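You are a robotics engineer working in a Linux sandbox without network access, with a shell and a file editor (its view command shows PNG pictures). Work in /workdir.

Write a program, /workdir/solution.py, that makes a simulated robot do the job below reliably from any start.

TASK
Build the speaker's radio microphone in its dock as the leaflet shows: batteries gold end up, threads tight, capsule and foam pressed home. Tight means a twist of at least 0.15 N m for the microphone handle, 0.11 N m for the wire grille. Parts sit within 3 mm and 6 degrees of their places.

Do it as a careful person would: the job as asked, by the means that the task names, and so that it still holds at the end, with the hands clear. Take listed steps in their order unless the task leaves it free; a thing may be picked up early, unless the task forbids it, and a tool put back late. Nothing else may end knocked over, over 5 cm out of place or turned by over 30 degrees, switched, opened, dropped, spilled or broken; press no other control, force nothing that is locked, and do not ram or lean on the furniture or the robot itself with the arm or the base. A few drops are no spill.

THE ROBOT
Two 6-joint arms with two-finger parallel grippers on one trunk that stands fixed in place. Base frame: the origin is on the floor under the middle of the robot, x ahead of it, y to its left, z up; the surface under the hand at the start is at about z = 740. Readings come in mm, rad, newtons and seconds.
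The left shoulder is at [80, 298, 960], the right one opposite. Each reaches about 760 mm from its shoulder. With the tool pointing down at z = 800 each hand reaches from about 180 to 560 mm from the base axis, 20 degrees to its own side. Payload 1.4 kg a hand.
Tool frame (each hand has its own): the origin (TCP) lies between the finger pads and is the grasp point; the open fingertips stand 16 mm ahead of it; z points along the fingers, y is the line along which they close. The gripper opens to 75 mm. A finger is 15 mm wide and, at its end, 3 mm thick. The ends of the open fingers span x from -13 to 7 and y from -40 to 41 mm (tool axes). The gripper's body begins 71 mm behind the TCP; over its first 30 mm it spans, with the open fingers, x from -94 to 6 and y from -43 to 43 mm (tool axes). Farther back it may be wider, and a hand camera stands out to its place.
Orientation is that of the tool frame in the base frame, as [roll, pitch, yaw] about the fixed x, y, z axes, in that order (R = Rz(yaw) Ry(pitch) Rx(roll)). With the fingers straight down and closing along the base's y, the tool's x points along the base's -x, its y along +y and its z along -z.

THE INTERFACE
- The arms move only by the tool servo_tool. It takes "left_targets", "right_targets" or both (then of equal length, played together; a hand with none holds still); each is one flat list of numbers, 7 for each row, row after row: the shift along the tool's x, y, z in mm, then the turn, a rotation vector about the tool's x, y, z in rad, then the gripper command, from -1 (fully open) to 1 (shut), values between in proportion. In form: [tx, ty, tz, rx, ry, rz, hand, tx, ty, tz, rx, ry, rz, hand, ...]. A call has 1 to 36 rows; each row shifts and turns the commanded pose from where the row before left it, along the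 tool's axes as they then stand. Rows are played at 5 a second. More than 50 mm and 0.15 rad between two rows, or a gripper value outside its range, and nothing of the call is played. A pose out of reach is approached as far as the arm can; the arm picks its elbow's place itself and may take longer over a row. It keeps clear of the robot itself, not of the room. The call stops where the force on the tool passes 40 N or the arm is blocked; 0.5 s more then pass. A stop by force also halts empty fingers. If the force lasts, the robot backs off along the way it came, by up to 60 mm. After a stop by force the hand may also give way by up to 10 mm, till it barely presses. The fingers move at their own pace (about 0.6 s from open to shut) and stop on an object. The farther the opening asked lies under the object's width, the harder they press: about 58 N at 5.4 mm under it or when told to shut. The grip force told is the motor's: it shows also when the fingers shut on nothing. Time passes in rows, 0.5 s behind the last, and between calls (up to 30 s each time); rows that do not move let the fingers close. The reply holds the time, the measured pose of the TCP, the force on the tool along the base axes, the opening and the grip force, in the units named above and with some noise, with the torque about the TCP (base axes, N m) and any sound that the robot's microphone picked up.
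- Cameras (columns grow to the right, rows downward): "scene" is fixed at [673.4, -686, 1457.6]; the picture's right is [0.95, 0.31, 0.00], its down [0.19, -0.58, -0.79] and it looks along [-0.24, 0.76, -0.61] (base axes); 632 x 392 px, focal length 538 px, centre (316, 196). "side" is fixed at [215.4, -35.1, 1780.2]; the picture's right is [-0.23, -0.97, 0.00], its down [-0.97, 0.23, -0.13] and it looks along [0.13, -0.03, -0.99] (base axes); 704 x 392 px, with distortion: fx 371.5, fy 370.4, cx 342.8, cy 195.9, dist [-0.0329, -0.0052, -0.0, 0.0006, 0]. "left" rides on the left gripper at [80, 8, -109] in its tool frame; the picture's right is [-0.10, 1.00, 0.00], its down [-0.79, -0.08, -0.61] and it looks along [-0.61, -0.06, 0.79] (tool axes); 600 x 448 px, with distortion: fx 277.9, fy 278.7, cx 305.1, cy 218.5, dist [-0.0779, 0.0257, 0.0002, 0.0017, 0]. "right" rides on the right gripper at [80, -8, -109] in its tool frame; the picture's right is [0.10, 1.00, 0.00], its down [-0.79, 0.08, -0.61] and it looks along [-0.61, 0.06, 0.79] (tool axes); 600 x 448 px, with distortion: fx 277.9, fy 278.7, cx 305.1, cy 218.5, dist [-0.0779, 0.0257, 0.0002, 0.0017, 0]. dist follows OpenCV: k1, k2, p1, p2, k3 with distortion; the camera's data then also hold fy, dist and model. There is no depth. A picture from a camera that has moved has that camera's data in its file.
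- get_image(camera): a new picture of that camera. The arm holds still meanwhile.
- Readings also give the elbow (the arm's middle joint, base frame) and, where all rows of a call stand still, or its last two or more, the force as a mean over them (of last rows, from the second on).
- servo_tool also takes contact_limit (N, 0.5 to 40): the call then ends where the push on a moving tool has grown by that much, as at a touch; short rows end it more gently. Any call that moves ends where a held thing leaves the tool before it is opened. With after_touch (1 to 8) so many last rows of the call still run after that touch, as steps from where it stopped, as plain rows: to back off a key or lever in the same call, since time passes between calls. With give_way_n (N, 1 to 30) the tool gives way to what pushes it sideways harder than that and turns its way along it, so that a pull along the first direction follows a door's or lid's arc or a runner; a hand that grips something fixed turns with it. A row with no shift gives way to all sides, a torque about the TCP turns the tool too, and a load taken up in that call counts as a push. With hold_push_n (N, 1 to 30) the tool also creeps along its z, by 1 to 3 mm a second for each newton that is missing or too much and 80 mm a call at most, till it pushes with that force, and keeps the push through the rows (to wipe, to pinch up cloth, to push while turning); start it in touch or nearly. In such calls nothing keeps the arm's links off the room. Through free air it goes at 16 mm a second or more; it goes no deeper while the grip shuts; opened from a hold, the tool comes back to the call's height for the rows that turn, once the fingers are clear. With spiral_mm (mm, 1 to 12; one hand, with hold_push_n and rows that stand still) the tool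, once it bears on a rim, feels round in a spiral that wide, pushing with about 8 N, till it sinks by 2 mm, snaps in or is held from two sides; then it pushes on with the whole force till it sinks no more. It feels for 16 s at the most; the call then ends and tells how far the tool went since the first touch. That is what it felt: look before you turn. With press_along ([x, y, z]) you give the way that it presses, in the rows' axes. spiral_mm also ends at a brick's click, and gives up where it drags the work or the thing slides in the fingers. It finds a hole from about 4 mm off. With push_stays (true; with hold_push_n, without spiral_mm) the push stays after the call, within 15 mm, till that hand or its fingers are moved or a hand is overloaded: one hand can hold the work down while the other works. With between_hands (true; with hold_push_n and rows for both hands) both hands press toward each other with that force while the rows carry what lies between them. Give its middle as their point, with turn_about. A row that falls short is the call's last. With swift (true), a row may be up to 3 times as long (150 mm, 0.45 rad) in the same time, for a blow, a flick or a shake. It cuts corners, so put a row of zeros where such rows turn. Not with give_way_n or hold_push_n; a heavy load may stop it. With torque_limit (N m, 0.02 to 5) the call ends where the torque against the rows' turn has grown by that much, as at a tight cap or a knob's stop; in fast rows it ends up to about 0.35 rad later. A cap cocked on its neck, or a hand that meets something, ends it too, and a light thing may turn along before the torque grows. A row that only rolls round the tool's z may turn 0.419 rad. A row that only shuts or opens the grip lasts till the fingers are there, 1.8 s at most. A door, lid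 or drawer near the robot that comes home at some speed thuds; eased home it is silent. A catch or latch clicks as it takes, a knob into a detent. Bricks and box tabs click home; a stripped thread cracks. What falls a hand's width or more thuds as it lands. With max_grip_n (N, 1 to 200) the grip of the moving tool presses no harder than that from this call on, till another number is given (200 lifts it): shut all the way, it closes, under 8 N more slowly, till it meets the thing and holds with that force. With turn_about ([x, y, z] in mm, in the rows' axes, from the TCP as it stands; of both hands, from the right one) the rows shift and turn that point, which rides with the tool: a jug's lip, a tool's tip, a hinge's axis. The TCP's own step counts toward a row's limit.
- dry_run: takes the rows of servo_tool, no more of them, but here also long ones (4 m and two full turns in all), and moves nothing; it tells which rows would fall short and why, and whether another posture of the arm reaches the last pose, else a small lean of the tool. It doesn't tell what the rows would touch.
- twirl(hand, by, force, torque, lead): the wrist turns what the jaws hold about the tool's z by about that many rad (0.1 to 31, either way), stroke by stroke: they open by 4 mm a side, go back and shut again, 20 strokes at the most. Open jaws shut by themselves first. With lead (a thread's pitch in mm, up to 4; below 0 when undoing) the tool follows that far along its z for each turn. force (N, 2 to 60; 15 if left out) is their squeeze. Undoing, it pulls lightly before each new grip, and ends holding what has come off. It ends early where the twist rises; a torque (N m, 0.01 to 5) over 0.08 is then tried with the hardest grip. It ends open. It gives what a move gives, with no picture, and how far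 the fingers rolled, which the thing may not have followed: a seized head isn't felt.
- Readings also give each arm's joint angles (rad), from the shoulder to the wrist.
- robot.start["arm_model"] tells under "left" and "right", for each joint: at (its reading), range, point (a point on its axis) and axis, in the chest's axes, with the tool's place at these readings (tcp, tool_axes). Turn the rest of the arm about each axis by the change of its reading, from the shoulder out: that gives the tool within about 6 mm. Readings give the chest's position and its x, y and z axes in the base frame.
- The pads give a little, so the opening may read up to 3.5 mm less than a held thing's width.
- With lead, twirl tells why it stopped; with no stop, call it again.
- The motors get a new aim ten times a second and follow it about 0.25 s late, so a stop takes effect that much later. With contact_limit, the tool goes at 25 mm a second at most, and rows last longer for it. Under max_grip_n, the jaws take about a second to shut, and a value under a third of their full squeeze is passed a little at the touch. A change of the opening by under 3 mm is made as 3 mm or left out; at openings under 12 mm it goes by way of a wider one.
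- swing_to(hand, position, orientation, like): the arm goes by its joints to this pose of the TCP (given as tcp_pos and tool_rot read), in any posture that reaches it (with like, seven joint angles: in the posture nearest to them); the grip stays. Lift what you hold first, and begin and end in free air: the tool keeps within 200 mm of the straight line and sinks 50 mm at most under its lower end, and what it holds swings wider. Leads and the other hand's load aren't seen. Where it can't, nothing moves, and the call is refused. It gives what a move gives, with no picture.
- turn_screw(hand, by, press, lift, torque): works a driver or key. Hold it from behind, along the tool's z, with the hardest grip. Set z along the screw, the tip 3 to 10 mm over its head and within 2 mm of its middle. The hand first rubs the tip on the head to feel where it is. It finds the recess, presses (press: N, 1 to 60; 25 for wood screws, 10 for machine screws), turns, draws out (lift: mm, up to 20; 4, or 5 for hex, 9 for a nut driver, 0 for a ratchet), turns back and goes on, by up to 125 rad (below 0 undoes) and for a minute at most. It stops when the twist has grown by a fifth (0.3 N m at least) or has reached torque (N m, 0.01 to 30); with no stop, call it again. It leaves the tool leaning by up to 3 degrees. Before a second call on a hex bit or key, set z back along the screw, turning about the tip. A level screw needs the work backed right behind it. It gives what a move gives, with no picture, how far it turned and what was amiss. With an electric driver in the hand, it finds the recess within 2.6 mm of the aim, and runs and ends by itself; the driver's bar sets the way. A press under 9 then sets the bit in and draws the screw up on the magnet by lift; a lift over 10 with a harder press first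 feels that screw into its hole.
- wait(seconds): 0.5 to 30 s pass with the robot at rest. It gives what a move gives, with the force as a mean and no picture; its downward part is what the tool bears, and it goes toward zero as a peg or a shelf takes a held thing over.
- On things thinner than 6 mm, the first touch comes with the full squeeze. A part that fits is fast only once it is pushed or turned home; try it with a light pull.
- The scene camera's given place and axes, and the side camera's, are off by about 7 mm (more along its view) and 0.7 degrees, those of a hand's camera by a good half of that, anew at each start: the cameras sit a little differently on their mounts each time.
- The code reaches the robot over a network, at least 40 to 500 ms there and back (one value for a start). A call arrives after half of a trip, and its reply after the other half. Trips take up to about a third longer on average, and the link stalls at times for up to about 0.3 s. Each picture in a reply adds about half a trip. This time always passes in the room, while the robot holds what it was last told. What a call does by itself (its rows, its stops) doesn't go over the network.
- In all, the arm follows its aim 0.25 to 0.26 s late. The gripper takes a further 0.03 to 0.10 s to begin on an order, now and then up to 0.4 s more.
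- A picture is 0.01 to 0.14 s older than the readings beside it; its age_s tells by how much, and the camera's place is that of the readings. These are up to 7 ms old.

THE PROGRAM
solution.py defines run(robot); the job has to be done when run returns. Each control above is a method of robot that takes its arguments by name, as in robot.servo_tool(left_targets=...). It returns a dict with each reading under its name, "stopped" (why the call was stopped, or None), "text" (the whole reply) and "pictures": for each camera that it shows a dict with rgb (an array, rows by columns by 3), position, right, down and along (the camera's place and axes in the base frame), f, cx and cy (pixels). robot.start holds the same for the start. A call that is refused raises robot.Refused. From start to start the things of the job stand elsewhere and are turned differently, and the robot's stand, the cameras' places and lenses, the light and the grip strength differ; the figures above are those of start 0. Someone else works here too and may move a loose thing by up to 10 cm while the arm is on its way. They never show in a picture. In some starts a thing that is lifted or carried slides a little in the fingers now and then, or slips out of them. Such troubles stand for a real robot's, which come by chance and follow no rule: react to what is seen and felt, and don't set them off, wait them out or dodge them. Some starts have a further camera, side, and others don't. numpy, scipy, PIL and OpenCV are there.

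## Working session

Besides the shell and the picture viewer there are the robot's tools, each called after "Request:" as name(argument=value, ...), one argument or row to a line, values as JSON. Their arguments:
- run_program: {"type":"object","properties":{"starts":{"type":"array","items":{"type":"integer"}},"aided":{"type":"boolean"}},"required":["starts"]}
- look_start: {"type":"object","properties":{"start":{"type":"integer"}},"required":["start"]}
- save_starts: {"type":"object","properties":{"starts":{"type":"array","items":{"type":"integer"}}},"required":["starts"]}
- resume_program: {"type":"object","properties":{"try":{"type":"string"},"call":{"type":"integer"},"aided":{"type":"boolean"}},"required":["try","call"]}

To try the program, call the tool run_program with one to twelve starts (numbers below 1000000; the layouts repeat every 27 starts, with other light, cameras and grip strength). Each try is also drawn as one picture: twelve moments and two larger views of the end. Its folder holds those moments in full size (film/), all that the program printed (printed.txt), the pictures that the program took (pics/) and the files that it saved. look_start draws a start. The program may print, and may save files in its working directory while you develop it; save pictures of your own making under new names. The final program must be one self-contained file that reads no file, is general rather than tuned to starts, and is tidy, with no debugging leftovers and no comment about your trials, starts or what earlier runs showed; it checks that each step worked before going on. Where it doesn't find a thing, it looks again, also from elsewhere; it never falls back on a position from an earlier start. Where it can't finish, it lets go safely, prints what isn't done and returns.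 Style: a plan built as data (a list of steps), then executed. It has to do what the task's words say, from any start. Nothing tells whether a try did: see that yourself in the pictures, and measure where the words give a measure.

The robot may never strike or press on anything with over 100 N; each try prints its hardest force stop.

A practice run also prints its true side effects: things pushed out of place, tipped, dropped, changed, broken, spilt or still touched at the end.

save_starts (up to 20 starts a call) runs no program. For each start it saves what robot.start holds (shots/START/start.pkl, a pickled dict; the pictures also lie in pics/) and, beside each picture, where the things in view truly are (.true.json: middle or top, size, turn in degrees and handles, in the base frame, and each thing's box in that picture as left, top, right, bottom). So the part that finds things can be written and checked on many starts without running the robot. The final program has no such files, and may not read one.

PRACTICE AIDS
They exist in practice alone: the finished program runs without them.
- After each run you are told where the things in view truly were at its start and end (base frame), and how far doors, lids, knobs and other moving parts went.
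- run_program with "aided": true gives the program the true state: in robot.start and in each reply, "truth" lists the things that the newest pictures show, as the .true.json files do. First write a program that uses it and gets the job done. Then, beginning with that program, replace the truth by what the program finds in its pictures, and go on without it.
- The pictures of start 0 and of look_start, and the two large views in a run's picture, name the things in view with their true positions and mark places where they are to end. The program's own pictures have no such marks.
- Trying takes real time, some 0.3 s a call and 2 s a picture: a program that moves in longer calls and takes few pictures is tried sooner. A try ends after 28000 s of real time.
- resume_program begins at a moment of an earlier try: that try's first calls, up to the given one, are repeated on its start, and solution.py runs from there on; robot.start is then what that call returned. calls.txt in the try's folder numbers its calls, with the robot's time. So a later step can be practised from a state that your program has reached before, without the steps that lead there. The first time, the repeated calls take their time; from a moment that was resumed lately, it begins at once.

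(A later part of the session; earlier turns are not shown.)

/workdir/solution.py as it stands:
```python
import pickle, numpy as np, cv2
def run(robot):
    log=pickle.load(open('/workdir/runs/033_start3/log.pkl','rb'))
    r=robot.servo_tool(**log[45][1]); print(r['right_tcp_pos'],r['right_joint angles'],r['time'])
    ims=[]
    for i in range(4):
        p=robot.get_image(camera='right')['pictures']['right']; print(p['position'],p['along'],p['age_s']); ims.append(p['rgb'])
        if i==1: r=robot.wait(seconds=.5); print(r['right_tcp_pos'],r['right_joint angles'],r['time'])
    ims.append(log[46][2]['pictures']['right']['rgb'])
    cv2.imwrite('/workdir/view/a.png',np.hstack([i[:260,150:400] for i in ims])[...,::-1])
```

```bash
cd /workdir && cat src/j_handling.py src/k_mating.py src/l_job.py
```

```text
# ---------------------------------------------------------------- picking and placing

class Handler(Planner):
    def refit(self, view, thing):
        """Seeks a held part that has slid or swung in the fingers."""
        pose, tries = thing.pose, []
        for swing in np.radians(np.arange(-60, 61, 12)):
            thing.pose = turn(Y, swing) @ pose
            fit = view.fit(thing, 6 * thing.play())
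            tries.append((fit.score * fit.share ** .2 - .15 * abs(swing) if fit else 0, thing.pose))
        score, moved = max(tries, key=lambda t: t[0])
        thing.pose = pose
        if score > max(view.seen[thing].score + .1, .45):
            thing.pose = moved
            thing.loosen(6 * thing.play())
            view.track(thing)

    def confirm(self, arm, *things):
        """Takes a picture, and makes sure that those things and the load are where the belief has them."""
        for _ in range(2):
            if arm.load and not arm.holds():
                raise Setback(f'the {arm.load.name} has slipped out')
            view = self.look(arm)
            if view.shows(arm.load, .15) and view.seen[arm.load].score < .45:
                self.refit(view, arm.load)
            astray = [t for t in (arm.load, *things) if view.shows(t, .3) and view.seen[t].score < .35]
            if not astray:
                return view
            self.call('wait', seconds=1)
        raise Setback(f'the {astray[0].name} is not where it should be')

    def locate(self, arm, thing):
        """Looks at a part till it stands still, and takes it to lie the other way round if it shows better so."""
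        for _ in range(4):
            before = thing.middle()
            view = self.confirm(arm, thing)
            if norm(thing.middle() - before) < 4:
                break
        if thing.name in REVERSIBLE and not thing.parent and view.shows(thing):
            belief, score = self.belief.snapshot(), view.seen[thing].score
            thing.lay(thing.pose @ turn(Y, np.pi, thing.shape.middle), 6, .15)
            view.track(thing)
            if not view.shows(thing) or view.seen[thing].score < score + .12:
                self.belief.restore(belief)

    def come_down(self, arm, goal):
        """Lowers the open hand, the last stretch slowly."""
        self.slide(arm, raised(goal, 9), .45)
        self.slide(arm, goal, .15)
        self.settle(arm, goal, 3, 3)
        if norm((arm.world() - goal)[:3, 3]) > 6:
            raise Setback(f'something is in the way of the {arm.name} hand')

    def pick(self, thing, choice):
        """Takes a part up; tells whether it still lay as the grasp was chosen for."""
        arm, planned = choice.arm, thing.world() @ choice.grasp
        self.park(self.other(arm))
        arm.opening = choice.opening
        rise = headroom(thing.shape, thing.world(), planned)
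        self.travel(arm, arm.reach(raised(planned, rise)))
        self.locate(arm, thing)
        if norm(unstep(inv(planned) @ thing.world() @ choice.grasp) * [1, 1, 1, 40, 40, 40]) > 12:
            return False
        self.settle(arm, raised(thing.world() @ choice.grasp, rise), 4, 2)
        self.come_down(arm, thing.world() @ choice.grasp)
        self.confirm(arm, thing)
        goal = thing.world() @ choice.grasp
        self.settle(arm, goal, choice.grip.leeway, 4)
        self.clasp(arm, choice.grip)
        if not arm.holds():
            raise Setback(f'the {thing.name} was missed')
        held = inv(arm.world()) @ thing.world()
        axis, middle = held[:3, 2], apply(held, thing.shape.middle)
        squared = unit(axis * ([0, 1, 0] if abs(axis[1]) > .7 else [1, 0, 1]))
        aside = apply(inv(choice.grasp), thing.shape.middle)[1]
        thing.put(arm, frame((aside - middle[1]) * Y) @ turn(np.cross(axis, squared), 1., middle) @ held,
                  [1, .3 + abs(aside) / 25, .8, .01 + abs(aside) / 400, .025, .03], frame(middle))
        arm.load, thing.seat = thing, None
        self.slide(arm, raised(goal, rise), .5)
        self.settle(arm, raised(goal, rise), 6, 2)
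        self.confirm(arm)
        return True

    def carry(self, arm, poses, rise, cost=0):
        """Brings the held part over the best of those poses, and tells which that is."""
        thing = arm.load
        T = poses @ inv(thing.pose)
        drop = np.clip(sunk(T, arm.width + 8) + .01, 0, 6)
        rises = np.maximum(headroom(thing.shape, poses, T), rise)
        cost = cost + drop + self.workable(arm, raised(T, drop), rises - drop, arm.width + 8, [thing], self.stack())
        cost += .3 * np.abs(np.nan_to_num(arm.ik(T)[:, 5]))
        i = cost.argmin()
        if not np.isfinite(cost[i]):
            raise Setback(f'the {thing.name} cannot be put there as it is held')
        self.travel(arm, arm.reach(raised(T[i], rise)))
        return i

    def let_go(self, arm, thing, spare=16):
        """Opens, and lifts the hand clear of the part."""
        self.open(arm, arm.grip.width + spare if arm.grip else arm.opening)
        arm.load = None
        self.slide(arm, raised(arm.world(), headroom(thing.shape, thing.world(), arm.world())), .45)

    def set_down(self, arm, stations, blind=False):
        """Puts the held part on the table at the best of those poses, each given with a cost."""
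        thing = arm.load
        poses = np.concatenate([pose @ SPINS for pose, _ in stations])
        pose = poses[self.carry(arm, poses, 40, np.repeat([cost for _, cost in stations], len(SPINS)))]
        if not blind:
            self.confirm(arm)
        goal = pose @ inv(thing.pose)
        self.slide(arm, raised(goal, 8), .45)
        self.settle(arm, raised(goal, 8), 3, 1)
        self.slide(arm, raised(goal, -2.5), .12, free=False)
        self.follow(arm, [arm.q], free=False, push=WEIGHTS.get(thing.name, 0) + .5)
        thing.lay(pose, 3, .06)
        self.let_go(arm, thing)
        self.confirm(arm, thing)

    def fetch(self, thing, goal):
        """Gets a part into a hand that can take it to its goal."""
        for _ in range(8):
            part, (choice, stations) = thing, self.choose(thing, goal)
            if choice.cost > 2.5 * HOP and (other := self.hindrance(thing, goal, choice.cost)):
                part, (choice, stations) = other, self.choose(other)
            if not choice.arm:
                raise Setback(f'no hand can take the {thing.name}')
            if self.pick(part, choice):
                if choice.direct:
                    return choice.arm
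                self.set_down(choice.arm, stations)
        raise Setback(f'the {thing.name} does not come into a fit grasp')

    def free_hand(self, arm, blind):
        """Sets down what the hand still holds, in a steady pose if it can, opens it and lifts it clear."""
        thing = arm.load
        if thing and (not arm.holds() or 'left the tool' in str(self.reply.get('stopped'))):
            thing.pose = thing.parent = arm.load = None
        if arm.grip and not arm.load:
            self.open(arm, arm.width + 14)
        self.back_off(arm)
        if arm.load:
            stations, hanging = self.way_stations(thing), SPINS[::6] @ DOWN @ frame(R=thing.pose[:3, :3])
            anyhow = [(resting(thing.shape, pose[:3, 3], attitude), cost + 40)
                      for pose, cost in stations if pose[2, 2] > .9 for attitude in hanging]
            self.set_down(arm, stations + anyhow, blind)
# ---------------------------------------------------------------- joining parts

# Heights over a part's seat: where it meets the rim, where the hand leaves it, and where it then lies.
# `overhang` is how far something stands up beyond the rim, and `push` the force that the part is lowered with.
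Mate = namedtuple('Mate', 'mouth release rest overhang push', defaults=[0, 1.5])
MATES = {
    'barrel': Mate(20.3, 0, 0),
    'battery': Mate(38, 18, 0),
    'handle': Mate(11, 3.5, 3.5, 12, 2),
    'six-sided ring': Mate(26.6, 22.4, 0),
    'channel ring': Mate(18.3, 0, 0),
    'capsule': Mate(8.6, .6, .6),
    'grille': Mate(8.7, 4, 4, 23),
    'foam': Mate(24, 1, 1, 14),
}
TAMPING = Mate(29, 0, 0, 0, 2)
ROUND = turn(Z, np.arange(16) * np.pi / 4)[:, :3, 0]
TIP = frame([-.5, 0, -15.2])


class Builder(Handler):
    def jostle(self):
        """After a touch the dock may have shifted, and the barrel has come back upright in it."""
        for thing in self.stack():
            if thing.name == 'dock':
                thing.loosen(thing.spread([.7, .7, 0, 0, 0, .01]))
            elif thing.name == 'barrel':
                thing.put(thing.parent, thing.seat, [.3, .3, .2, .004, .004, .025])

    def line_up(self, arm, goal):
        """Holds the part at a goal that each new picture may correct."""
        for _ in range(3):
            self.slide(arm, goal(), .3)
            self.settle(arm, goal(), 1.1, 3)
            self.confirm(arm, self.things[0])
            if arm.miss(goal()) < 1.8:
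                break

    def insert(self, arm, mate, seat, held):
        """Lowers a part with a light push, and rocks it round wherever it catches.

        `seat` tells the part's goal in the room and `held` its pose in the hand, as the newest pictures have them.
        """
        def tool(level, lean=np.zeros(3)):
            return raised(seat() @ frame(R=rot(lean)), level) @ inv(held())

        def height():
            return (arm.world() @ held() - seat())[2, 3]

        def sink(level):
            path = [arm.reach(tool(h)) for h in (level + 2, level, level)]
            self.follow(arm, path, .2, free=False, push=np.outer([0, 0, -push], Z))

        def rock(angle):
            leans = [*angle * ROUND, np.zeros(3)]
            self.follow(arm, [arm.reach(tool(height() - 1, lean)) for lean in leans], .5, free=False, push=push)

        if mate.overhang:
            self.line_up(arm, lambda: tool(mate.mouth + mate.overhang + 6))
        for attempt in range(6):
            self.line_up(arm, lambda: tool(mate.mouth + 5))
            level, stalls, push = mate.mouth - 1, 0, mate.push + .4 * attempt
            sink(level)
            while stalls < 2 and height() > mate.release + 1.5:
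                before = height()
                if before > level - 2:
                    rock(.09 if before > mate.mouth - 6 else .025)
                level = max(height() - 7, mate.release)
                if height() > mate.release + 1.5:
                    sink(level)
                stalls = 0 if height() < before - 2 else stalls + 1
            if height() < min(mate.release + 3.5, mate.mouth - 2.2):
                return
            self.jostle()
        raise Setback('the part does not go in')

    def place(self, thing, host, seat):
        """Takes a part to its seat on the host and leaves it there."""
        mate = MATES[thing.name]
        rise = mate.mouth + mate.overhang + 18 - mate.release
        arm = self.fetch(thing, Goal(raised(host.world() @ seat, mate.release), rise))
        if thing.name == 'six-sided ring' and apply(inv(thing.pose), [[-6, 0, 15.2], [6.6, 0, 15.2]])[:, 2].min() < 2.5:
            raise Setback('a fingertip reaches too far into the ring')
        seats = seat @ (SPINS[::12] if thing.name == 'barrel' else SPINS)
        seat = seats[self.carry(arm, raised(host.world() @ seats, mate.release), rise)]
        self.confirm(arm, self.things[0])
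        self.heard = ''
        self.insert(arm, mate, lambda: host.world() @ seat, lambda: thing.pose)
        self.follow(arm, [arm.q], free=False, push=WEIGHTS.get(thing.name, 0) + .5)
        thing.seat, thing.turned, thing.snapped = seat, 0., 'snap' in self.heard
        thing.put(host, raised(seat, mate.rest), [.3, .3, .6, .008, .008, .1])
        self.jostle()
        self.let_go(arm, thing, 8 if thing.name == 'battery' else 14)
        if thing.name.endswith('ring'):
            view = self.look(arm)
            if not view.shows(thing, .2) or view.seen[thing].score < .5:
                self.tamp(arm, thing)
        self.confirm(arm, thing)

    def tamp(self, arm, thing):
        """Strokes a ring that hangs on the neck down to its seat, with a fingertip on either side."""
        held = inv(frame(thing.shape.height * Z, (inv(thing.world()) @ arm.world())[:3, :3]) @ TIP)
        arm.opening = 36
        self.insert(arm, TAMPING, thing.world, lambda: held)
        self.slide(arm, raised(arm.world(), 45), .45)

    def best_stroke(self, thing, opening):
        """The arm and the longest run of tool poses, clockwise, in which a hand can turn a part on the stack."""
        level, count, best = GRIPS[thing.name][0].holds[0].pose[2, 3], 60, (0, None, None)
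        upright = frame(thing.world()[:3, 3])
        for arm in self.arms:
            for pitch in PITCHES[:4].tolist() + [-PITCHES[3], .5, -.5]:
                T = upright @ turn(Z, -np.arange(count) * 2 * np.pi / count) @ frame(level * Z) @ turn(Y, pitch) @ DOWN
                fine = np.isfinite(self.workable(arm, T, 6, opening, self.stack()))
                for first in np.flatnonzero(fine & ~np.roll(fine, 1)):
                    length = np.roll(fine, -first).argmin()
                    worth = length / (1 + 5 * abs(pitch))
                    if worth > best[0] and length > 5:
                        best = worth, arm, np.roll(T, -first, 0)[:length]
        if best[1] is None:
            raise Setback(f'no hand can turn the {thing.name}')
        return best[1:]

    def screw(self, thing, torque):
        """Runs a part down its thread stroke by stroke, then tightens it in small steps till the wrist feels the torque."""
        grip = GRIPS[thing.name][0]._replace(force=58)
        opening = grip.width + 14
        arm, stroke = self.best_stroke(thing, opening)
        rises = headroom(thing.shape, thing.world(), stroke)
        entry = (self.strain(arm, stroke, rises, opening).clip(max=50) + np.arange(len(stroke)) / 100).argmin()
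        self.park(self.other(arm))
        arm.opening = opening
        self.travel(arm, arm.reach(raised(stroke[entry], rises[entry])))
        stroke = inv(frame(thing.world()[:3, 3])) @ stroke
        self.confirm(arm, thing)
        stroke = frame(thing.world()[:3, 3]) @ stroke
        self.come_down(arm, stroke[entry])
        path = np.array([arm.reach(T) for T in stroke])
        for _ in range(60):
            at = norm(path - arm.q).argmin()
            if at:
                self.follow(arm, path[at - 1::-1])
            self.clasp(arm, grip)
            if not arm.holds():
                raise Setback(f'the {thing.name} is not where it should be turned')
            tight = self.stroke(arm, thing, path, torque)
            self.open(arm, opening)
            if tight or thing.turned > 30:
                break
        thing.put(thing.parent, thing.seat, [.3, .3, .5, .006, .006, .1])
        self.jostle()
        self.let_go(arm, thing, 14)
        if not tight:
            raise Setback(f'the thread of the {thing.name} does not take')
        self.confirm(arm, thing)

    def stroke(self, arm, thing, path, torque):
        """One turn of the wrist; the push keeps the dock from turning along. Tells whether the thread is tight."""
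        at, slack = 0., 9
        while at < len(path) - 1.6:
            before = at
            if slack > 6:
                self.follow(arm, path[int(at) + 1:], free=False, push=4, torque_limit=.1)
                at, slack = float(norm(path - arm.q).argmin()), 0
            else:
                at += .55
                self.follow(arm, [path[int(at)] + at % 1 * (path[int(at) + 1] - path[int(at)])], free=False, push=13)
                slack = 0 if arm.twist > .12 else slack + 1
                if arm.twist > torque:
                    self.follow(arm, [arm.q], free=False)
                    return True
            thing.turned += (at - before) * np.pi / 30
        self.follow(arm, [arm.q], free=False)
        return False

    def press(self, thing, opening):
        """Presses a part home with the fingertips, harder and harder till it snaps."""
        top = frame(apply(thing.world(), (thing.shape.height - opening / 10) * Z))
        T = (top @ SPINS[:, None] @ turn(Y, PITCHES[:4]) @ DOWN @ TIP).reshape(-1, 4, 4)
        costs = [self.workable(arm, T, 25, opening, self.stack()) + 25 * (1 + T[:, 2, 2]) for arm in self.arms]
        a, i = np.unravel_index(np.argmin(costs), np.shape(costs))
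        if not np.isfinite(costs[a][i]):
            raise Setback(f'no hand can press the {thing.name}')
        arm, touch = self.arms[a], inv(thing.world()) @ T[i]
        self.park(self.other(arm))
        arm.opening = opening
        self.travel(arm, arm.reach(raised(T[i], 25)))
        self.confirm(arm, thing)
        touch = thing.world() @ touch
        self.slide(arm, raised(touch, 6), .3)
        self.settle(arm, raised(touch, 6), 1.5)
        self.heard = ''
        self.slide(arm, raised(touch, -4), .1, free=False)
        q, level, push = arm.q, arm.world()[2, 3], 0.
        proud = level - touch[2, 3]
        while arm.force[2] < (14 if thing.snapped else 34) and push < 52 and arm.world()[2, 3] > level - 16:
            push += 4 if arm.force[2] < 26 else 2
            self.follow(arm, [q], .3, free=False, push=push)
            thing.snapped |= 'snap' in self.heard
        pressed = thing.snapped or (arm.force[2] >= 34 and proud < 3)
        self.follow(arm, [q], .5, free=False)
        thing.put(thing.parent, thing.seat, [.3, .3, .5, .006, .006, .1])
        self.jostle()
        self.slide(arm, raised(touch, 30), .45)
        if not pressed:
            raise Setback(f'the {thing.name} did not take the push')
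        self.confirm(arm, thing)
# ---------------------------------------------------------------- the job

Step = namedtuple('Step', 'part host seat finish amount')
PLAN = [
    Step('dock', None, None, None, None),
    Step('barrel', 'dock', (0, 0, 9.3), None, None),
    Step('battery', 'barrel', (-7.98, 0, 39), None, None),
    Step('battery', 'barrel', (7.98, 0, 39), None, None),
    Step('handle', 'barrel', (0, 0, 65.8), 'screw', .35),
    Step('six-sided ring', 'handle', (0, 0, 78.2), None, None),
    Step('channel ring', 'handle', (0, 0, 87), None, None),
    Step('capsule', 'handle', (0, 0, 96.6), 'press', 4),
    Step('grille', 'handle', (0, 0, 96), 'screw', .3),
    Step('foam', 'grille', (0, 0, 13.5), 'press', 22),
]
TRIES_A_STEP = 7


class Job(Builder):
    def do(self, step, thing):
        if any(arm.load for arm in self.arms):
            raise Setback('a hand is still full')
        if not thing.known:
            raise Setback(f'the {thing.name} is not found')
        if step.host is None:
            site = self.site(thing)
            if norm((site - thing.world())[:2, 3]) > 5:
                self.set_down(self.fetch(thing, Goal(site, 40)), [(site, 0)])
        elif thing.seat is None or not thing.stacked:
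            self.place(thing, self.things[PARTS.index(step.host)], frame(step.seat))
        if step.finish:
            getattr(self, step.finish)(thing, step.amount)
        thing.done = True

    def recover(self, thing):
        """Frees the hands, and looks anew at where the trouble was."""
        arm = self.active
        place = arm.world()[:3, 3]
        for attempt in range(4):
            try:
                self.free_hand(arm, blind=attempt > 0)
                return self.review(self.trouble_spot(place, thing))
            except Setback as setback:
                print(f'While recovering, {setback}.')

    def trouble_spot(self, hand, thing):
        if thing.known and norm((thing.middle() - hand)[:2]) < 120:
            return thing.middle()
        return np.r_[hand[:2], TABLE + 20]

    def withdraw(self):
        for arm in self.arms:
            try:
                if arm.grip:
                    self.free_hand(arm, blind=True)
                self.park(arm)
            except Setback as setback:
                print(f'While withdrawing, {setback}.')

    def execute(self, plan):
        self.measure_field(self.survey())
        self.work(plan)

    def work(self, plan):
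        """Takes the first step that is not done, till all are done or one has failed too often."""
        failures = dict.fromkeys(self.things, 0)
        while undone := [(step, thing) for step, thing in zip(plan, self.things) if not thing.done]:
            step, thing = undone[0]
            try:
                self.do(step, thing)
            except Setback as setback:
                print(f'Setback: {setback}.')
                failures[thing] += 1
                if failures[thing] == TRIES_A_STEP:
                    break
                self.recover(thing)
        self.withdraw()
        print('Not done: ' + ', '.join(step.part for step, _ in undone) if undone else 'The microphone is built.')


def run(robot):
    Job(robot).execute(PLAN)
```

```bash
cd /workdir && cat tools/dev.py tools/aided.py tools/summ.py tools/rerun.py tools/ed.py; cat /tmp/t13.py
```

```text
# development harness: loads src/*.py into one namespace, adds logging and truth helpers
import glob, pickle, time, sys, os
import types
if 'mic' not in sys.modules:
    sys.modules['mic'] = types.ModuleType('mic')
    for _f in sorted(glob.glob('/workdir/src/*.py')): exec(compile(open(_f).read(), _f, 'exec'), sys.modules['mic'].__dict__)
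from mic import *
import mic
np.set_printoptions(precision=1, suppress=True, linewidth=170)
LONG = {'microphone dock': 'dock', 'battery barrel': 'barrel', 'slim battery': 'battery', 'six-sided ring': 'six-sided ring', 'channel ring': 'channel ring', 'microphone handle': 'handle', 'microphone capsule': 'capsule', 'wire grille': 'grille', 'foam windscreen': 'foam', 'cell holder': 'cell holder', 'capsule holder': 'capsule holder'}
def tpose(t):
    n = LONG[t['name']]; S = SHAPES[n]; yaw = np.radians(t['yaw'])
    if t['tilt'] < 45: return frame([*t['centre'][:2], t['foot_top_z'][0]]) @ turn(Z, yaw)
    c = np.array(t['centre'], float); c[2] = 740 + S.radius
    return frame(c) @ turn(Z, yaw + np.pi) @ turn(Y, np.pi / 2) @ frame(-S.middle)
class Spy:
    """wraps the robot; logs every call and reply"""
    def __init__(s, robot):
        s.robot, s.start, s.Refused, s.log, s.T = robot, robot.start, robot.Refused, [('start', {}, robot.start)], {}
        s.note(robot.start)
    def note(s, r):
        t = r.get('truth') or []
        for n in set(x['name'] for x in t):
            if n in LONG: s.T[LONG[n]] = [x for x in t if x['name'] == n]
    def __getattr__(s, name):
        def f(**k):
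            r = getattr(s.robot, name)(**k); s.log.append((name, k, r)); s.note(r)
            if r.get('stopped'): print('   [%d] stopped: %s' % (len(s.log) - 1, r['stopped']))
            return r
        return f
    def save(s): pickle.dump(s.log, open('log.pkl', 'wb'))
    def extra(s):
        return ' | '.join(l for l in s.log[-1][2]['text'].split('\n') if not l.startswith(('stops so', 'left_', 'right_', 'chest', 'time', 'left joints', 'right joints')))
class Replay:
    """plays a log back as a robot"""
    class Refused(Exception): pass
    def __init__(s, path): s.log = pickle.load(open(path, 'rb')); s.start = s.log[0][2]; s.i = 0
    def __getattr__(s, name):
        def f(**k):
            s.i += 1; assert s.log[s.i][0] == name, (s.i, name, s.log[s.i][0]); return s.log[s.i][2]
        return f
def seed(cell, truth, spread=8):
    for t in truth or []:
        if t['name'] in LONG:
            same = [x for x in cell.things if x.name == LONG[t['name']]]; T = tpose(t)
            if any(x.pose is not None and (len(same) == 1 or norm(x.world()[:3, 3] - T[:3, 3]) < 35) for x in same): continue
            for x in same:
                if x.pose is None: x.lay(T, spread, .05); break
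def draw(view, s=2, g=.7):
    pic = view.picture; im = cv2.resize((255 * (pic.rgb / 255.) ** g).astype(np.uint8), None, fx=s, fy=s, interpolation=cv2.INTER_CUBIC)
    for t in view.bodies:
        if not t.known or t.name == 'palm': continue
        o = view.outline(*view.setting(t), 3.5)
        if o:
            for u in o.pixels: cv2.circle(im, tuple(np.round((u + .5) * s - .5).astype(int)), 1, (255, 0, 255), -1)
    return im
def save(im, path): cv2.imwrite(path, im[..., ::-1])
def sheet(ims, cols, path):
    h = max(i.shape[0] for i in ims); w = max(i.shape[1] for i in ims); S = np.zeros(((len(ims) + cols - 1) // cols * h, cols * w, 3), np.uint8)
    for n, i in enumerate(ims): S[n // cols * h:n // cols * h + i.shape[0], n % cols * w:n % cols * w + i.shape[1]] = i
    save(S, path)
def replay_views(path, seeding=True):
    """feeds a log's readings and pictures through the estimator (no grasps)"""
    R = Replay(path); c = Cell(R); seed(c, R.start.get('truth'))
    for i, (name, k, r) in enumerate(R.log[1:], 1):
        if name == 'get_image':
            if k['camera'] not in ('left', 'right'): continue
            R.i = i - 1; v = c.look(c.arms[k['camera'] == 'right']); yield c, v, r; seed(c, r.get('truth'))
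        elif 'left_tcp_pos' in r:
            for a in c.arms: a.read(r)

def checkpoint(c, spy, tag):
    r, c.robot, rep, c.reply = c.robot, None, c.reply, None; c.calls = len(spy.log) - 1 + spy.__dict__.get('base', 0)
    pickle.dump(c, open(f'cp_{tag}.pkl', 'wb')); c.robot, c.reply = r, rep
    print(f'== checkpoint {tag} at call {c.calls}')
def restore(path, spy, calls=None):
    c = pickle.load(open(path, 'rb')); c.robot = spy; spy.base = calls or c.calls; c.reply = spy.start
    for t in c.things: t.shape = SHAPES[t.name]; t.__dict__.setdefault('snapped', False)
    for a in c.arms:
        a.__dict__.setdefault('adrift', False); a.__dict__.setdefault('woods', [])
        if isinstance(spy, Spy) and a.name + '_force' in spy.start and np.abs(np.array(spy.start[a.name + '_joint angles'])[JOINTS] - a.reading).max() > .05: print('Traceback RESUME DIVERGED', a.name)
        for k, f in a.fingers.items(): f.shape = FINGERS[k]
    return c
def part(c, n, i=0): return [t for t in c.things if t.name == n][i]
def tell(c, spy, *things):
    for t in things:
        if t.name not in spy.T: continue
        W = t.world(); x = min(spy.T[t.name], key=lambda x: norm(x['centre'] - t.middle()))
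        print(' est %s t%.1f y%.0f | %s t%s y%s z%s' % (t.middle(), np.degrees(np.arccos(min(1, W[2, 2]))), np.degrees(np.arctan2(W[1, 0], W[0, 0])), x['centre'], x['tilt'], x['yaw'], x['foot_top_z']))
def scores(v): return ' '.join('%s %.2f' % (t.name[:7], f.score) for t, f in v.seen.items() if f)

def tr(spy, *names): return ' '.join('%s %s z%s t%s y%.0f' % (n[:4], x['centre'][:2], x['foot_top_z'][0], x['tilt'], x['yaw']) for n in names for x in spy.T.get(n, []))
exec(open('/workdir/tools/dev.py').read())
import traceback
class Aided(Job):
    def n(s): return len(s.robot.log) - 1 + s.robot.__dict__.get('base', 0)
    def look(s, arm):
        s.view = v = Job.look(s, arm); return v
    def confirm(s, arm, *things):
        s.view = None
        try: return Job.confirm(s, arm, *things)
        finally:
            v = s.view; ts = [t for t in (arm.load, *things) if t]
            print('  [%d] %s w%.1f' % (s.n(), arm.name[0], arm.width), ' '.join('%s:%s' % (t.name[:7], v and v.seen.get(t) and '%.2f/%d/%.1f' % (v.seen[t].score, v.seen[t].count, v.seen[t].share)) for t in ts), end=''); tell(s, s.robot, ts[0]) if ts and ts[0].name in s.robot.T else print()
    def do(s, step, thing):
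        v, s.view = getattr(s, 'view', None), None
        checkpoint(s, s.robot, str(s.n())); print('STEP', step.part)
        Job.do(s, step, thing)
    def pick(s, thing, c):
        print('  pick', thing.name, c.arm.name, 'cost %.1f opening %.0f direct %s' % (c.cost, c.opening, c.direct)); return Job.pick(s, thing, c)
    def insert(s, arm, mate, seat, held):
        n = s.n(); print('  insert', arm.load and arm.load.name, 'tip', apply(inv(held()), [0, 0, 15.2]), 'slant %.0f' % np.degrees(np.arccos(-held()[2, 2])))
        try: Job.insert(s, arm, mate, seat, held)
        finally: print('  inserted after %s%d calls at' % ('' if arm.load else 'T', s.n() - n), (arm.world() @ held() - seat())[:3, 3])
    def screw(s, t, torque):
        try: Job.screw(s, t, torque)
        finally: print('  screwed', t.name, 'turned %.1f' % t.turned)
    def stroke(s, arm, t, path, torque):
        r = Job.stroke(s, arm, t, path, torque); print('   stroke', len(path), 'turned %.1f' % t.turned, r, 'max twist %.2f' % max(x[2].get(arm.name + '_ft_torque', [0] * 3)[2] for x in s.robot.log[-3:])); return r
    def press(s, t, opening):
        n = len(s.robot.log)
        try: Job.press(s, t, opening)
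        finally: print('  pressed', t.name, 'heard', s.heard, 'max force %.0f' % max(x[2].get(s.active.name + '_force', [0] * 3)[2] for x in s.robot.log[n - 1:]))
    def survey(s, views=()):
        v = Job.survey(s, views); print('  [%d] survey: %d views, missing %s' % (s.n(), len(v), [t.name for t in s.missing()])); return v
    def review(s, place):
        print('  [%d] review at' % s.n(), place); Job.review(s, place)
mic.Aided = Aided; Aided.__module__ = 'mic'
class Tee:
    def __init__(s): s.f = open('out.txt', 'w', buffering=1); s.o = sys.stdout
    def write(s, t):
        s.f.write(t)
        if t.startswith(('Setback', 'While', 'Not done', 'The mic', 'Traceback')): s.o.write(t + '\n')
    def flush(s): pass
def run(robot):
    sys.stdout = Tee()
    spy = Spy(robot); c = Aided(spy); t0 = time.process_time()
    try: c.execute(PLAN)
    except Exception: print('Traceback ' + traceback.format_exc()[-900:])
    finally: spy.save(); print('calls', len(spy.log), 'cpu %.0f' % (time.process_time() - t0))
# one short report per run folder: python3 tools/summ.py 033
import sys, glob, re
for d in sorted(glob.glob(f'/workdir/runs/{sys.argv[1]}*')):
    try: L = open(d + '/out.txt').read().split('\n')
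    except OSError: continue
    out = []
    for l in L:
        if l.startswith('STEP'): out.append('|' + l[5:9])
        elif l.startswith('  pick'): out.append('p' + l.split(' cost')[0].split()[-1][0] + ('' if l.endswith('True') else '*'))
        elif l.startswith('  inserted'): out.append('i' + l.split()[2])
        elif l.startswith('  screwed'): out.append('s' + l.split()[-1])
        elif l.startswith('  pressed'): out.append('P' + l.split()[-1] + ('snap' if 'snap' in l else '-'))
        elif 'survey:' in l: out.append('v' + l.split('survey: ')[1].split()[0] + ('' if l.endswith('[]') else l.split('missing ')[1]))
        elif l.startswith(('Setback', 'While', 'Not done', 'The mic', 'Traceback', 'calls')): out.append('<<' + l.replace('Setback: ', '')[:70] + '>>')
    print(d.split('/')[-1], ' '.join(out))
# replays a logged aided run through the current code from a checkpoint, up to a call; gives the views
exec(open('/workdir/tools/aided.py').read())
class Stop(Exception): pass
class Again:
    class Refused(Exception): pass
    def __init__(s, log, i, end, base=0): s.full, s.i, s.end, s.T, s.start = log, i, end, {}, log[i][2]; s.log = log[:i + 1]; s.base = base
    note = Spy.note
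    def __getattr__(s, name):
        if name.startswith('_'): raise AttributeError
        def f(**k):
            if s.i >= s.end: raise Stop
            s.i += 1
            if s.full[s.i][0] != name: print('DIVERGED at', s.i, name, s.full[s.i][0]); raise Stop
            s.log.append(s.full[s.i]); s.note(s.full[s.i][2]); return s.full[s.i][2]
        return f
def rerun(run, end, quiet=True):
    log = pickle.load(open(f'/workdir/runs/{run}/log.pkl', 'rb'))
    cps = sorted(int(f.split('cp_')[1][:-4]) for f in glob.glob(f'/workdir/runs/{run}/cp_*.pkl'))
    base = cps[0] if len(log) <= cps[-1] else 0
    cp = max(c for c in cps if c < end); R = Again(log, cp - base, end - base, base)
    c = restore(f'/workdir/runs/{run}/cp_{cp}.pkl', R); R.base = base; c.views = []
    c.reply = next(r for _, _, r in log[cp - base::-1] if 'left_force' in r)
    look = c.look
    def spy(arm):
        v = look(arm); v.call = c.n(); v.image = draw(v); c.views.append(v); return v
    c.look = spy
    globals()['checkpoint'] = lambda *a: 0
    out = sys.stdout
    if quiet: sys.stdout = open('/tmp/rerun.txt', 'w')
    try: c.work(PLAN)
    except Stop: pass
    finally: sys.stdout = out
    return c
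def zoom(v, thing=None, half=110):
    im = v.image
    if thing is None: return im
    u = np.clip((v.picture.pixel(apply(v.placed(thing), thing.shape.middle)) * 2).astype(int), half, np.array(im.shape[1::-1]) - half)
    return cv2.resize(im[u[1] - half:u[1] + half, u[0] - half:u[0] + half], (440, 440), interpolation=cv2.INTER_CUBIC)
PAL = np.array([(0, 0, 0), (120, 100, 70), (200, 200, 220), (255, 255, 0), (0, 200, 0), (150, 50, 0)], np.uint8)
def zoomc(v, thing, half=110):
    im, v.image = v.image, cv2.resize(PAL[v.picture.classes], None, fx=2, fy=2, interpolation=cv2.INTER_NEAREST); z = zoom(v, thing, half); v.image = im; return z
_checkpoint = checkpoint
def resume(robot, run, call):
    """the cell as it was after that call, now on the live robot"""
    c = rerun(run, call); sys.stdout = Tee(); spy = Spy(robot); spy.base = call; spy.T.update(c.robot.T); c.robot = spy
    del c.look, c.views; globals()['checkpoint'] = _checkpoint
    return c, spy
def guarded(f):
    def run(robot):
        try: f(robot)
        except Exception: print('Traceback ' + traceback.format_exc()[-1200:])
    return run
def go_on(run, call, fix=None):
    """run(robot) that continues the job from a checkpoint"""
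    def f(robot):
        sys.stdout = Tee(); spy = Spy(robot); c = restore(f'/workdir/runs/{run}/cp_{call}.pkl', spy)
        if fix: fix(c)
        try: c.work(PLAN)
        finally: spy.save(); print('calls', len(spy.log))
    return guarded(f)
def sub(f,a,b):
    f='/workdir/'+f; s=open(f).read(); assert s.count(a)==1,(f,s.count(a),a); open(f,'w').write(s.replace(a,b))
def between(f,a,z,b):
    """replaces from a up to (not including) z"""
    f='/workdir/'+f; s=open(f).read(); assert s.count(a)==1,(f,s.count(a),a); i=s.index(a); j=s.index(z,i+1) if z else len(s); open(f,'w').write(s[:i]+b+s[j:])
exec(open('/workdir/tools/rerun.py').read())
import glob
f=sorted(glob.glob('runs/033_start6/cp_*'),key=lambda f:int(f.split('_')[-1][:-4]))[-1]
c=pickle.load(open(f,'rb'))
for t in c.things: t.shape=SHAPES[t.name]
h=part(c,'handle'); print(h.middle(),h.pose[:3,2],part(c,'cell holder').middle(),part(c,'cell holder').shape.gap(apply(inv(part(c,'cell holder').pose)@h.pose,h.shape.skin)).min())
g=Goal(raised(part(c,'barrel').world(),69),40)
ch,st=c.choose(h,g); print(ch.cost,ch.direct,ch.opening,ch.arm and (h.pose@ch.grasp)[:3])
```

```bash
cd /workdir && cp -r src src_ctx6 && echo "exec(open('/workdir/tools/aided.py').read())" > solution.py
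```

```text
(no output)
```

Request:
run_program(
  starts=[1,2,3,7],
  aided=true,
)

```text
start 1: the program ran to its end; ended at 756 s after 431 calls; force stops 0; side effects: none; picture: runs/035_start1/film.png
truly, at the start (base frame, mm): microphone dock middle [669.0, -142.0, 755.0], turned -149.0 degrees; battery barrel middle [555.0, 180.0, 778.0], turned -165.0 degrees; slim battery middle [394.0, -258.0, 765.0], turned 100.0 degrees; slim battery middle [550.0, -275.0, 765.0], turned 34.0 degrees; six-sided ring middle [649.0, 67.0, 744.0], turned -90.0 degrees; channel ring middle [514.0, -145.0, 744.0], turned 77.0 degrees; microphone handle middle [438.0, -104.0, 760.0], turned 70.0 degrees; microphone capsule middle [419.0, 59.0, 751.0], turned 176.0 degrees; wire grille middle [496.0, -307.0, 766.0], turned 2.0 degrees; foam windscreen middle [681.0, -325.0, 763.0], turned -81.0 degrees; pizza box left front ear middle [415.0, 374.0, 741.0], turned to -0.0 degrees (shut 90.0, open 0.0); pizza box left side middle [415.0, 491.0, 741.0], turned to 0.0 degrees (shut 90.0, open 0.0); capsule holder middle [498.0, -222.0, 748.0], turned -90.0 degrees; pizza box front wall middle [526.0, 374.0, 741.0], turned to -0.0 degrees (shut 90.0, open 0.0); pizza box left back ear middle [415.0, 607.0, 741.0], turned to 0.0 degrees (shut 90.0, open 0.0); pizza box wall top middle [526.0, 346.0, 741.0], turned to -0.0 degrees (shut 90.0, open 0.0)
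truly, at the end (base frame, mm): microphone dock middle [402.0, -330.0, 755.0], turned -137.0 degrees; battery barrel middle [402.0, -330.0, 788.0], turned -139.0 degrees; slim battery middle [408.0, -326.0, 813.0], turned 3.0 degrees; slim battery middle [396.0, -335.0, 813.0], turned -56.0 degrees; six-sided ring middle [402.0, -331.0, 897.0], turned -84.0 degrees; channel ring middle [401.0, -330.0, 906.0], turned 5.0 degrees; microphone handle middle [402.0, -330.0, 867.0], turned 69.0 degrees; microphone capsule middle [402.0, -330.0, 927.0], turned -63.0 degrees; wire grille middle [402.0, -330.0, 937.0], turned 47.0 degrees; foam windscreen middle [402.0, -330.0, 948.0], turned -56.0 degrees; pizza box left side middle [415.0, 491.0, 741.0], turned to 0.0 degrees (shut 90.0, open 0.0); pizza box left front ear middle [415.0, 374.0, 741.0], turned to -0.0 degrees (shut 90.0, open 0.0); pizza box left back ear middle [415.0, 607.0, 741.0], turned to 0.0 degrees (shut 90.0, open 0.0); folded blue t-shirt middle [489.0, -587.0, 769.0], turned -89.0 degrees; folded blue t-shirt middle [485.0, -585.0, 749.0], turned -91.0 degrees; pizza box middle [526.0, 491.0, 741.0], turned 0.0 degrees
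truly, parts that move: pizza box left front ear turns from 90 (shut) to 0 (open) degrees: -0 at the start, -0 to -0 on the way, -0 at the end; pizza box left side turns from 90 (shut) to 0 (open) degrees: 0 at the start, 0 to 0 on the way, 0 at the end; pizza box front wall turns from 90 (shut) to 0 (open) degrees: -0 at the start, -0 to -0 on the way, -0 at the end; pizza box left back ear turns from 90 (shut) to 0 (open) degrees: 0 at the start, 0 to 0 on the way, 0 at the end; pizza box wall top turns from 90 (shut) to 0 (open) degrees: -0 at the start, -0 to -0 on the way, -0 at the end; pizza box inner wall turns from 90 (shut) to 0 (open) degrees: 0 at the start, 0 to 0 on the way, 0 at the end; pizza box right front ear turns from 90 (shut) to 0 (open) degrees: -0 at the start, -0 to -0 on the way, -0 at the end
Setback: the capsule is not where it should be.
The microphone is built.

start 2: the program ran to its end; ended at 1187 s after 547 calls; force stops 0; side effects: none; picture: runs/035_start2/film.png
truly, at the start (base frame, mm): microphone dock middle [537.0, 32.0, 755.0], turned -91.0 degrees; battery barrel middle [578.0, 260.0, 778.0], turned -24.0 degrees; slim battery middle [567.0, 140.0, 765.0], turned 146.0 degrees; slim battery middle [375.0, 132.0, 765.0], turned 78.0 degrees; six-sided ring middle [522.0, -103.0, 744.0], turned -81.0 degrees; channel ring middle [397.0, -170.0, 744.0], turned 46.0 degrees; microphone handle middle [403.0, 45.0, 760.0], turned 26.0 degrees; microphone capsule middle [652.0, 73.0, 751.0], turned -160.0 degrees; wire grille middle [376.0, -88.0, 766.0], turned 79.0 degrees; foam windscreen middle [625.0, -82.0, 763.0], turned 50.0 degrees; capsule holder middle [448.0, -72.0, 748.0], turned -90.0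 degrees; cell holder middle [448.0, 213.0, 753.0], turned -90.0 degrees; folded blue t-shirt middle [439.0, -437.0, 769.0], turned -89.0 degrees; folded blue t-shirt middle [435.0, -435.0, 749.0], turned -91.0 degrees; pizza box inner wall middle [476.0, 468.0, 741.0], turned to 0.0 degrees (shut 90.0, open 0.0)
truly, at the end (base frame, mm): microphone dock middle [387.0, 370.0, 755.0], turned 72.0 degrees; battery barrel middle [387.0, 370.0, 788.0], turned 70.0 degrees; slim battery middle [390.0, 378.0, 813.0], turned -16.0 degrees; slim battery middle [384.0, 363.0, 813.0], turned 159.0 degrees; six-sided ring middle [387.0, 370.0, 897.0], turned 117.0 degrees; channel ring middle [387.0, 370.0, 906.0], turned 98.0 degrees; microphone handle middle [387.0, 370.0, 867.0], turned 85.0 degrees; microphone capsule middle [387.0, 370.0, 927.0], turned 127.0 degrees; wire grille middle [387.0, 370.0, 937.0], turned 42.0 degrees; foam windscreen middle [387.0, 370.0, 948.0], turned -63.0 degrees; pizza box left front ear middle [365.0, 524.0, 741.0], turned to -0.0 degrees (shut 90.0, open 0.0); folded blue t-shirt middle [439.0, -437.0, 769.0], turned -89.0 degrees; folded blue t-shirt middle [435.0, -435.0, 749.0], turned -91.0 degrees; pizza box left side middle [365.0, 641.0, 741.0], turned to 0.0 degrees (shut 90.0, open 0.0); pizza box inner wall middle [476.0, 468.0, 741.0], turned to 0.0 degrees (shut 90.0, open 0.0); pizza box wall top middle [476.0, 496.0, 741.0], turned to -0.0 degrees (shut 90.0, open 0.0)
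truly, parts that move: pizza box inner wall turns from 90 (shut) to 0 (open) degrees: 0 at the start, 0 to 0 on the way, 0 at the end; pizza box left front ear turns from 90 (shut) to 0 (open) degrees: -0 at the start, -0 to -0 on the way, -0 at the end; pizza box wall top turns from 90 (shut) to 0 (open) degrees: -0 at the start, -0 to -0 on the way, -0 at the end; pizza box front wall turns from 90 (shut) to 0 (open) degrees: -0 at the start, -0 to -0 on the way, -0 at the end; pizza box left side turns from 90 (shut) to 0 (open) degrees: 0 at the start, 0 to 0 on the way, 0 at the end; pizza box right front ear turns from 90 (shut) to 0 (open) degrees: -0 at the start, -0 to -0 on the way, -0 at the end
Setback: the part does not go in.
Setback: the foam is not where it should be.
While recovering, the foam is not where it should be.
Setback: the foam is not where it should be.
While recovering, the left hand does not reach.
While recovering, the foam is not where it should be.
The microphone is built.

start 3: the program ran to its end; ended at 2664 s after 1348 calls; force stops 0; side effects: none; picture: runs/035_start3/film.png
truly, at the start (base frame, mm): microphone dock middle [453.0, -104.0, 755.0], turned -95.0 degrees; battery barrel middle [524.0, 99.0, 778.0], turned -72.0 degrees; slim battery middle [306.0, -145.0, 765.0], turned 48.0 degrees; slim battery middle [333.0, 187.0, 765.0], turned 20.0 degrees; six-sided ring middle [552.0, 178.0, 744.0], turned 111.0 degrees; channel ring middle [614.0, 73.0, 744.0], turned -170.0 degrees; microphone handle middle [318.0, -66.0, 760.0], turned 19.0 degrees; microphone capsule middle [510.0, 30.0, 751.0], turned -73.0 degrees; wire grille middle [621.0, -174.0, 766.0], turned -179.0 degrees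; foam windscreen middle [495.0, -268.0, 763.0], turned -55.0 degrees; pizza box left front ear middle [315.0, 374.0, 741.0], turned to -0.0 degrees (shut 90.0, open 0.0); pizza box left side middle [315.0, 491.0, 741.0], turned to 0.0 degrees (shut 90.0, open 0.0); pizza box front wall middle [426.0, 374.0, 741.0], turned to -0.0 degrees (shut 90.0, open 0.0); pizza box middle [426.0, 491.0, 741.0], turned 0.0 degrees; pizza box wall top middle [426.0, 346.0, 741.0], turned to -0.0 degrees (shut 90.0, open 0.0); capsule holder middle [398.0, -222.0, 748.0], turned -90.0 degrees
truly, at the end (base frame, mm): microphone dock middle [364.0, -334.0, 755.0], turned -122.0 degrees; battery barrel middle [521.0, 59.0, 758.0], turned 128.0 degrees; slim battery middle [500.0, 44.0, 767.0], turned -49.0 degrees; slim battery middle [503.0, 40.0, 752.0], turned 118.0 degrees; six-sided ring middle [438.0, -15.0, 762.0], turned 133.0 degrees; channel ring middle [431.0, -22.0, 762.0], turned 133.0 degrees; microphone handle middle [462.0, 6.0, 761.0], turned -48.0 degrees; microphone capsule middle [417.0, -35.0, 763.0], turned -34.0 degrees; wire grille middle [407.0, -44.0, 764.0], turned 133.0 degrees; foam windscreen middle [495.0, -268.0, 763.0], turned -55.0 degrees; pizza box left side middle [315.0, 491.0, 741.0], turned to 0.0 degrees (shut 90.0, open 0.0); pizza box left front ear middle [315.0, 374.0, 741.0], turned to -0.0 degrees (shut 90.0, open 0.0); folded blue t-shirt middle [389.0, -587.0, 769.0], turned -89.0 degrees; pizza box left back ear middle [315.0, 607.0, 741.0], turned to 0.0 degrees (shut 90.0, open 0.0); folded blue t-shirt middle [385.0, -585.0, 749.0], turned -91.0 degrees; pizza box middle [426.0, 491.0, 741.0], turned 0.0 degrees
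truly, parts that move: pizza box left front ear turns from 90 (shut) to 0 (open) degrees: -0 at the start, -0 to -0 on the way, -0 at the end; pizza box left side turns from 90 (shut) to 0 (open) degrees: 0 at the start, 0 to 0 on the way, 0 at the end; pizza box front wall turns from 90 (shut) to 0 (open) degrees: -0 at the start, -0 to -0 on the way, -0 at the end; pizza box wall top turns from 90 (shut) to 0 (open) degrees: -0 at the start, -0 to -0 on the way, -0 at the end; pizza box inner wall turns from 90 (shut) to 0 (open) degrees: 0 at the start, 0 to 0 on the way, 0 at the end; pizza box right front ear turns from 90 (shut) to 0 (open) degrees: -0 at the start, -0 to -0 on the way, -0 at the end; pizza box left back ear turns from 90 (shut) to 0 (open) degrees: 0 at the start, 0 to 0 on the way, 0 at the end; pizza box right side turns from 90 (shut) to 0 (open) degrees: 0 at the start, 0 to 0 on the way, 0 at the end
Setback: the channel ring is not where it should be.
Setback: the right arm was stopped: stopped in row 5 (right hand): the held thing left the tool; the commanded pose is now the measured one.
Setback: the capsule cannot be put there as it is held.
Setback: the part does not go in.
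Setback: the right arm was stopped: stopped in row 4 (right hand): the held thing left the tool; the commanded pose is now the measured one.
Setback: the handle is not where it should be.
While recovering, the handle is not where it should be.
Setback: the barrel was missed.
Setback: the barrel is not found.
Setback: the barrel is not where it should be.
Setback: the barrel is not found.
Setback: the barrel was missed.
Setback: the barrel is not where it should be.
Setback: the barrel is not where it should be.
Not done: barrel, handle, channel ring, grille, foam

start 7: the program ran to its end; ended at 784 s after 430 calls; force stops 0; side effects: none; picture: runs/035_start7/film.png
truly, at the start (base frame, mm): microphone dock middle [401.0, -74.0, 755.0], turned -92.0 degrees; battery barrel middle [449.0, 33.0, 778.0], turned -130.0 degrees; slim battery middle [486.0, -16.0, 765.0], turned 171.0 degrees; slim battery middle [513.0, -109.0, 765.0], turned 180.0 degrees; six-sided ring middle [266.0, 21.0, 744.0], turned 37.0 degrees; channel ring middle [580.0, -123.0, 744.0], turned -76.0 degrees; microphone handle middle [512.0, 143.0, 760.0], turned 10.0 degrees; microphone capsule middle [250.0, -95.0, 751.0], turned -87.0 degrees; wire grille middle [274.0, -296.0, 766.0], turned 137.0 degrees; foam windscreen middle [484.0, -220.0, 763.0], turned 45.0 degrees; capsule holder middle [348.0, -172.0, 748.0], turned -90.0 degrees; cell holder middle [348.0, 113.0, 753.0], turned -90.0 degrees; folded blue t-shirt middle [339.0, -537.0, 769.0], turned -89.0 degrees; folded blue t-shirt middle [335.0, -535.0, 749.0], turned -91.0 degrees; pizza box inner wall middle [376.0, 368.0, 741.0], turned to 0.0 degrees (shut 90.0, open 0.0); pizza box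 wall top middle [376.0, 396.0, 741.0], turned to -0.0 degrees (shut 90.0, open 0.0)
truly, at the end (base frame, mm): microphone dock middle [395.0, -283.0, 755.0], turned -104.0 degrees; battery barrel middle [395.0, -283.0, 788.0], turned 74.0 degrees; slim battery middle [393.0, -291.0, 813.0], turned -86.0 degrees; slim battery middle [398.0, -276.0, 813.0], turned -93.0 degrees; six-sided ring middle [395.0, -284.0, 897.0], turned -94.0 degrees; channel ring middle [395.0, -283.0, 906.0], turned 145.0 degrees; microphone handle middle [395.0, -283.0, 867.0], turned 104.0 degrees; microphone capsule middle [395.0, -283.0, 927.0], turned 176.0 degrees; wire grille middle [395.0, -283.0, 937.0], turned 11.0 degrees; foam windscreen middle [395.0, -283.0, 948.0], turned 127.0 degrees; folded blue t-shirt middle [339.0, -537.0, 769.0], turned -89.0 degrees; folded blue t-shirt middle [335.0, -535.0, 749.0], turned -91.0 degrees; pizza box left side middle [265.0, 541.0, 741.0], turned to 0.0 degrees (shut 90.0, open 0.0); pizza box left front ear middle [265.0, 424.0, 741.0], turned to -0.0 degrees (shut 90.0, open 0.0); pizza box left back ear middle [265.0, 657.0, 741.0], turned to 0.0 degrees (shut 90.0, open 0.0); pizza box middle [376.0, 541.0, 741.0], turned 0.0 degrees
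truly, parts that move: pizza box inner wall turns from 90 (shut) to 0 (open) degrees: 0 at the start, 0 to 0 on the way, 0 at the end; pizza box wall top turns from 90 (shut) to 0 (open) degrees: -0 at the start, -0 to -0 on the way, -0 at the end; pizza box left front ear turns from 90 (shut) to 0 (open) degrees: -0 at the start, -0 to -0 on the way, -0 at the end; pizza box front wall turns from 90 (shut) to 0 (open) degrees: -0 at the start, -0 to -0 on the way, -0 at the end; pizza box right front ear turns from 90 (shut) to 0 (open) degrees: -0 at the start, -0 to -0 on the way, -0 at the end; pizza box left side turns from 90 (shut) to 0 (open) degrees: 0 at the start, 0 to 0 on the way, 0 at the end; pizza box left back ear turns from 90 (shut) to 0 (open) degrees: 0 at the start, 0 to 0 on the way, 0 at the end
Setback: the foam is not where it should be.
While recovering, the foam is not where it should be.
The microphone is built.
```

```bash
cd /workdir && python3 tools/summ.py 035
```

```text
035_start1 v12 |dock pr |barr pr* pr i9 |batt pr i9 |batt pr i8 |hand pr i12 s12.7 |six- pl* pr i7 |chan pr i6 |caps pl <<the capsule is not where it should be.>> v3 |caps pr i4 P26snap |gril pr i7 s12.9 |foam pr i9 P17snap <<The microphone is built.>> <<calls 432 cpu 71>>
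035_start2 v12 |dock pl |barr pl i8 |batt pl i7 |batt pl i5 |hand pl i9 s12.8 |six- pr* pl i44 <<the part does not go in.>> v3 |six- pl i6 |chan pl i7 |caps pl* pl i5 P19snap |gril pl i8 s12.8 |foam pr* pl <<the foam is not where it should be.>> <<While recovering, the foam is not where it should be.>> v3 |foam pl <<the foam is not where it should be.>> <<While recovering, the left hand does not reach.>> <<While recovering, the foam is not where it should be.>> v3 |foam pl i7 P16snap <<The microphone is built.>> <<calls 548 cpu 85>>
035_start3 v12 |dock pr |barr pr i7 |batt pr i7 |batt pr i8 |hand pl i13 s12.7 |six- pl* pr i5 |chan pl* <<the channel ring is not where it should be.>> v3 |chan pl* pr i7 |caps pr <<the right arm was stopped: stopped in row 5 (right hand): the held thi>> v3 |caps pr <<the capsule cannot be put there as it is held.>> v3 |caps pl i11 P27snap |gril pr i57 <<the part does not go in.>> v39['six-sided ring'] |hand pr <<the right arm was stopped: stopped in row 4 (right hand): the held thi>> v39['channel ring'] |hand pr i21 <<the handle is not where it should be.>> <<While recovering, the handle is not where it should be.>> v39['six-sided ring', 'capsule'] |barr pr* <<the barrel was missed.>> v39['barrel', 'six-sided ring', 'channel ring'] |barr <<the barrel is not found.>> v39['six-sided ring', 'channel ring', 'capsule'] |barr pl* <<the barrel is not where it should be.>> v39['barrel', 'six-sided ring', 'channel ring'] |barr <<the barrel is not found.>> v39['six-sided ring', 'capsule'] |barr pr* <<the barrel was missed.>> v39['six-sided ring', 'channel ring'] |barr pl* <<the barrel is not where it should be.>> v39['six-sided ring', 'channel ring'] |barr pr* <<the barrel is not where it should be.>> <<Not done: barrel, handle, channel ring, grille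, foam>> <<calls 1349 cpu 816>>
035_start7 v12 |dock pr |barr pr i9 |batt pr i10 |batt pr i9 |hand pr i15 s12.8 |six- pr i5 |chan pr i8 |caps pr i12 P19snap |gril pr i23 s12.7 |foam pr <<the foam is not where it should be.>> <<While recovering, the foam is not where it should be.>> v3 |foam pr i11 P18- <<The microphone is built.>> <<calls 431 cpu 68>>
```

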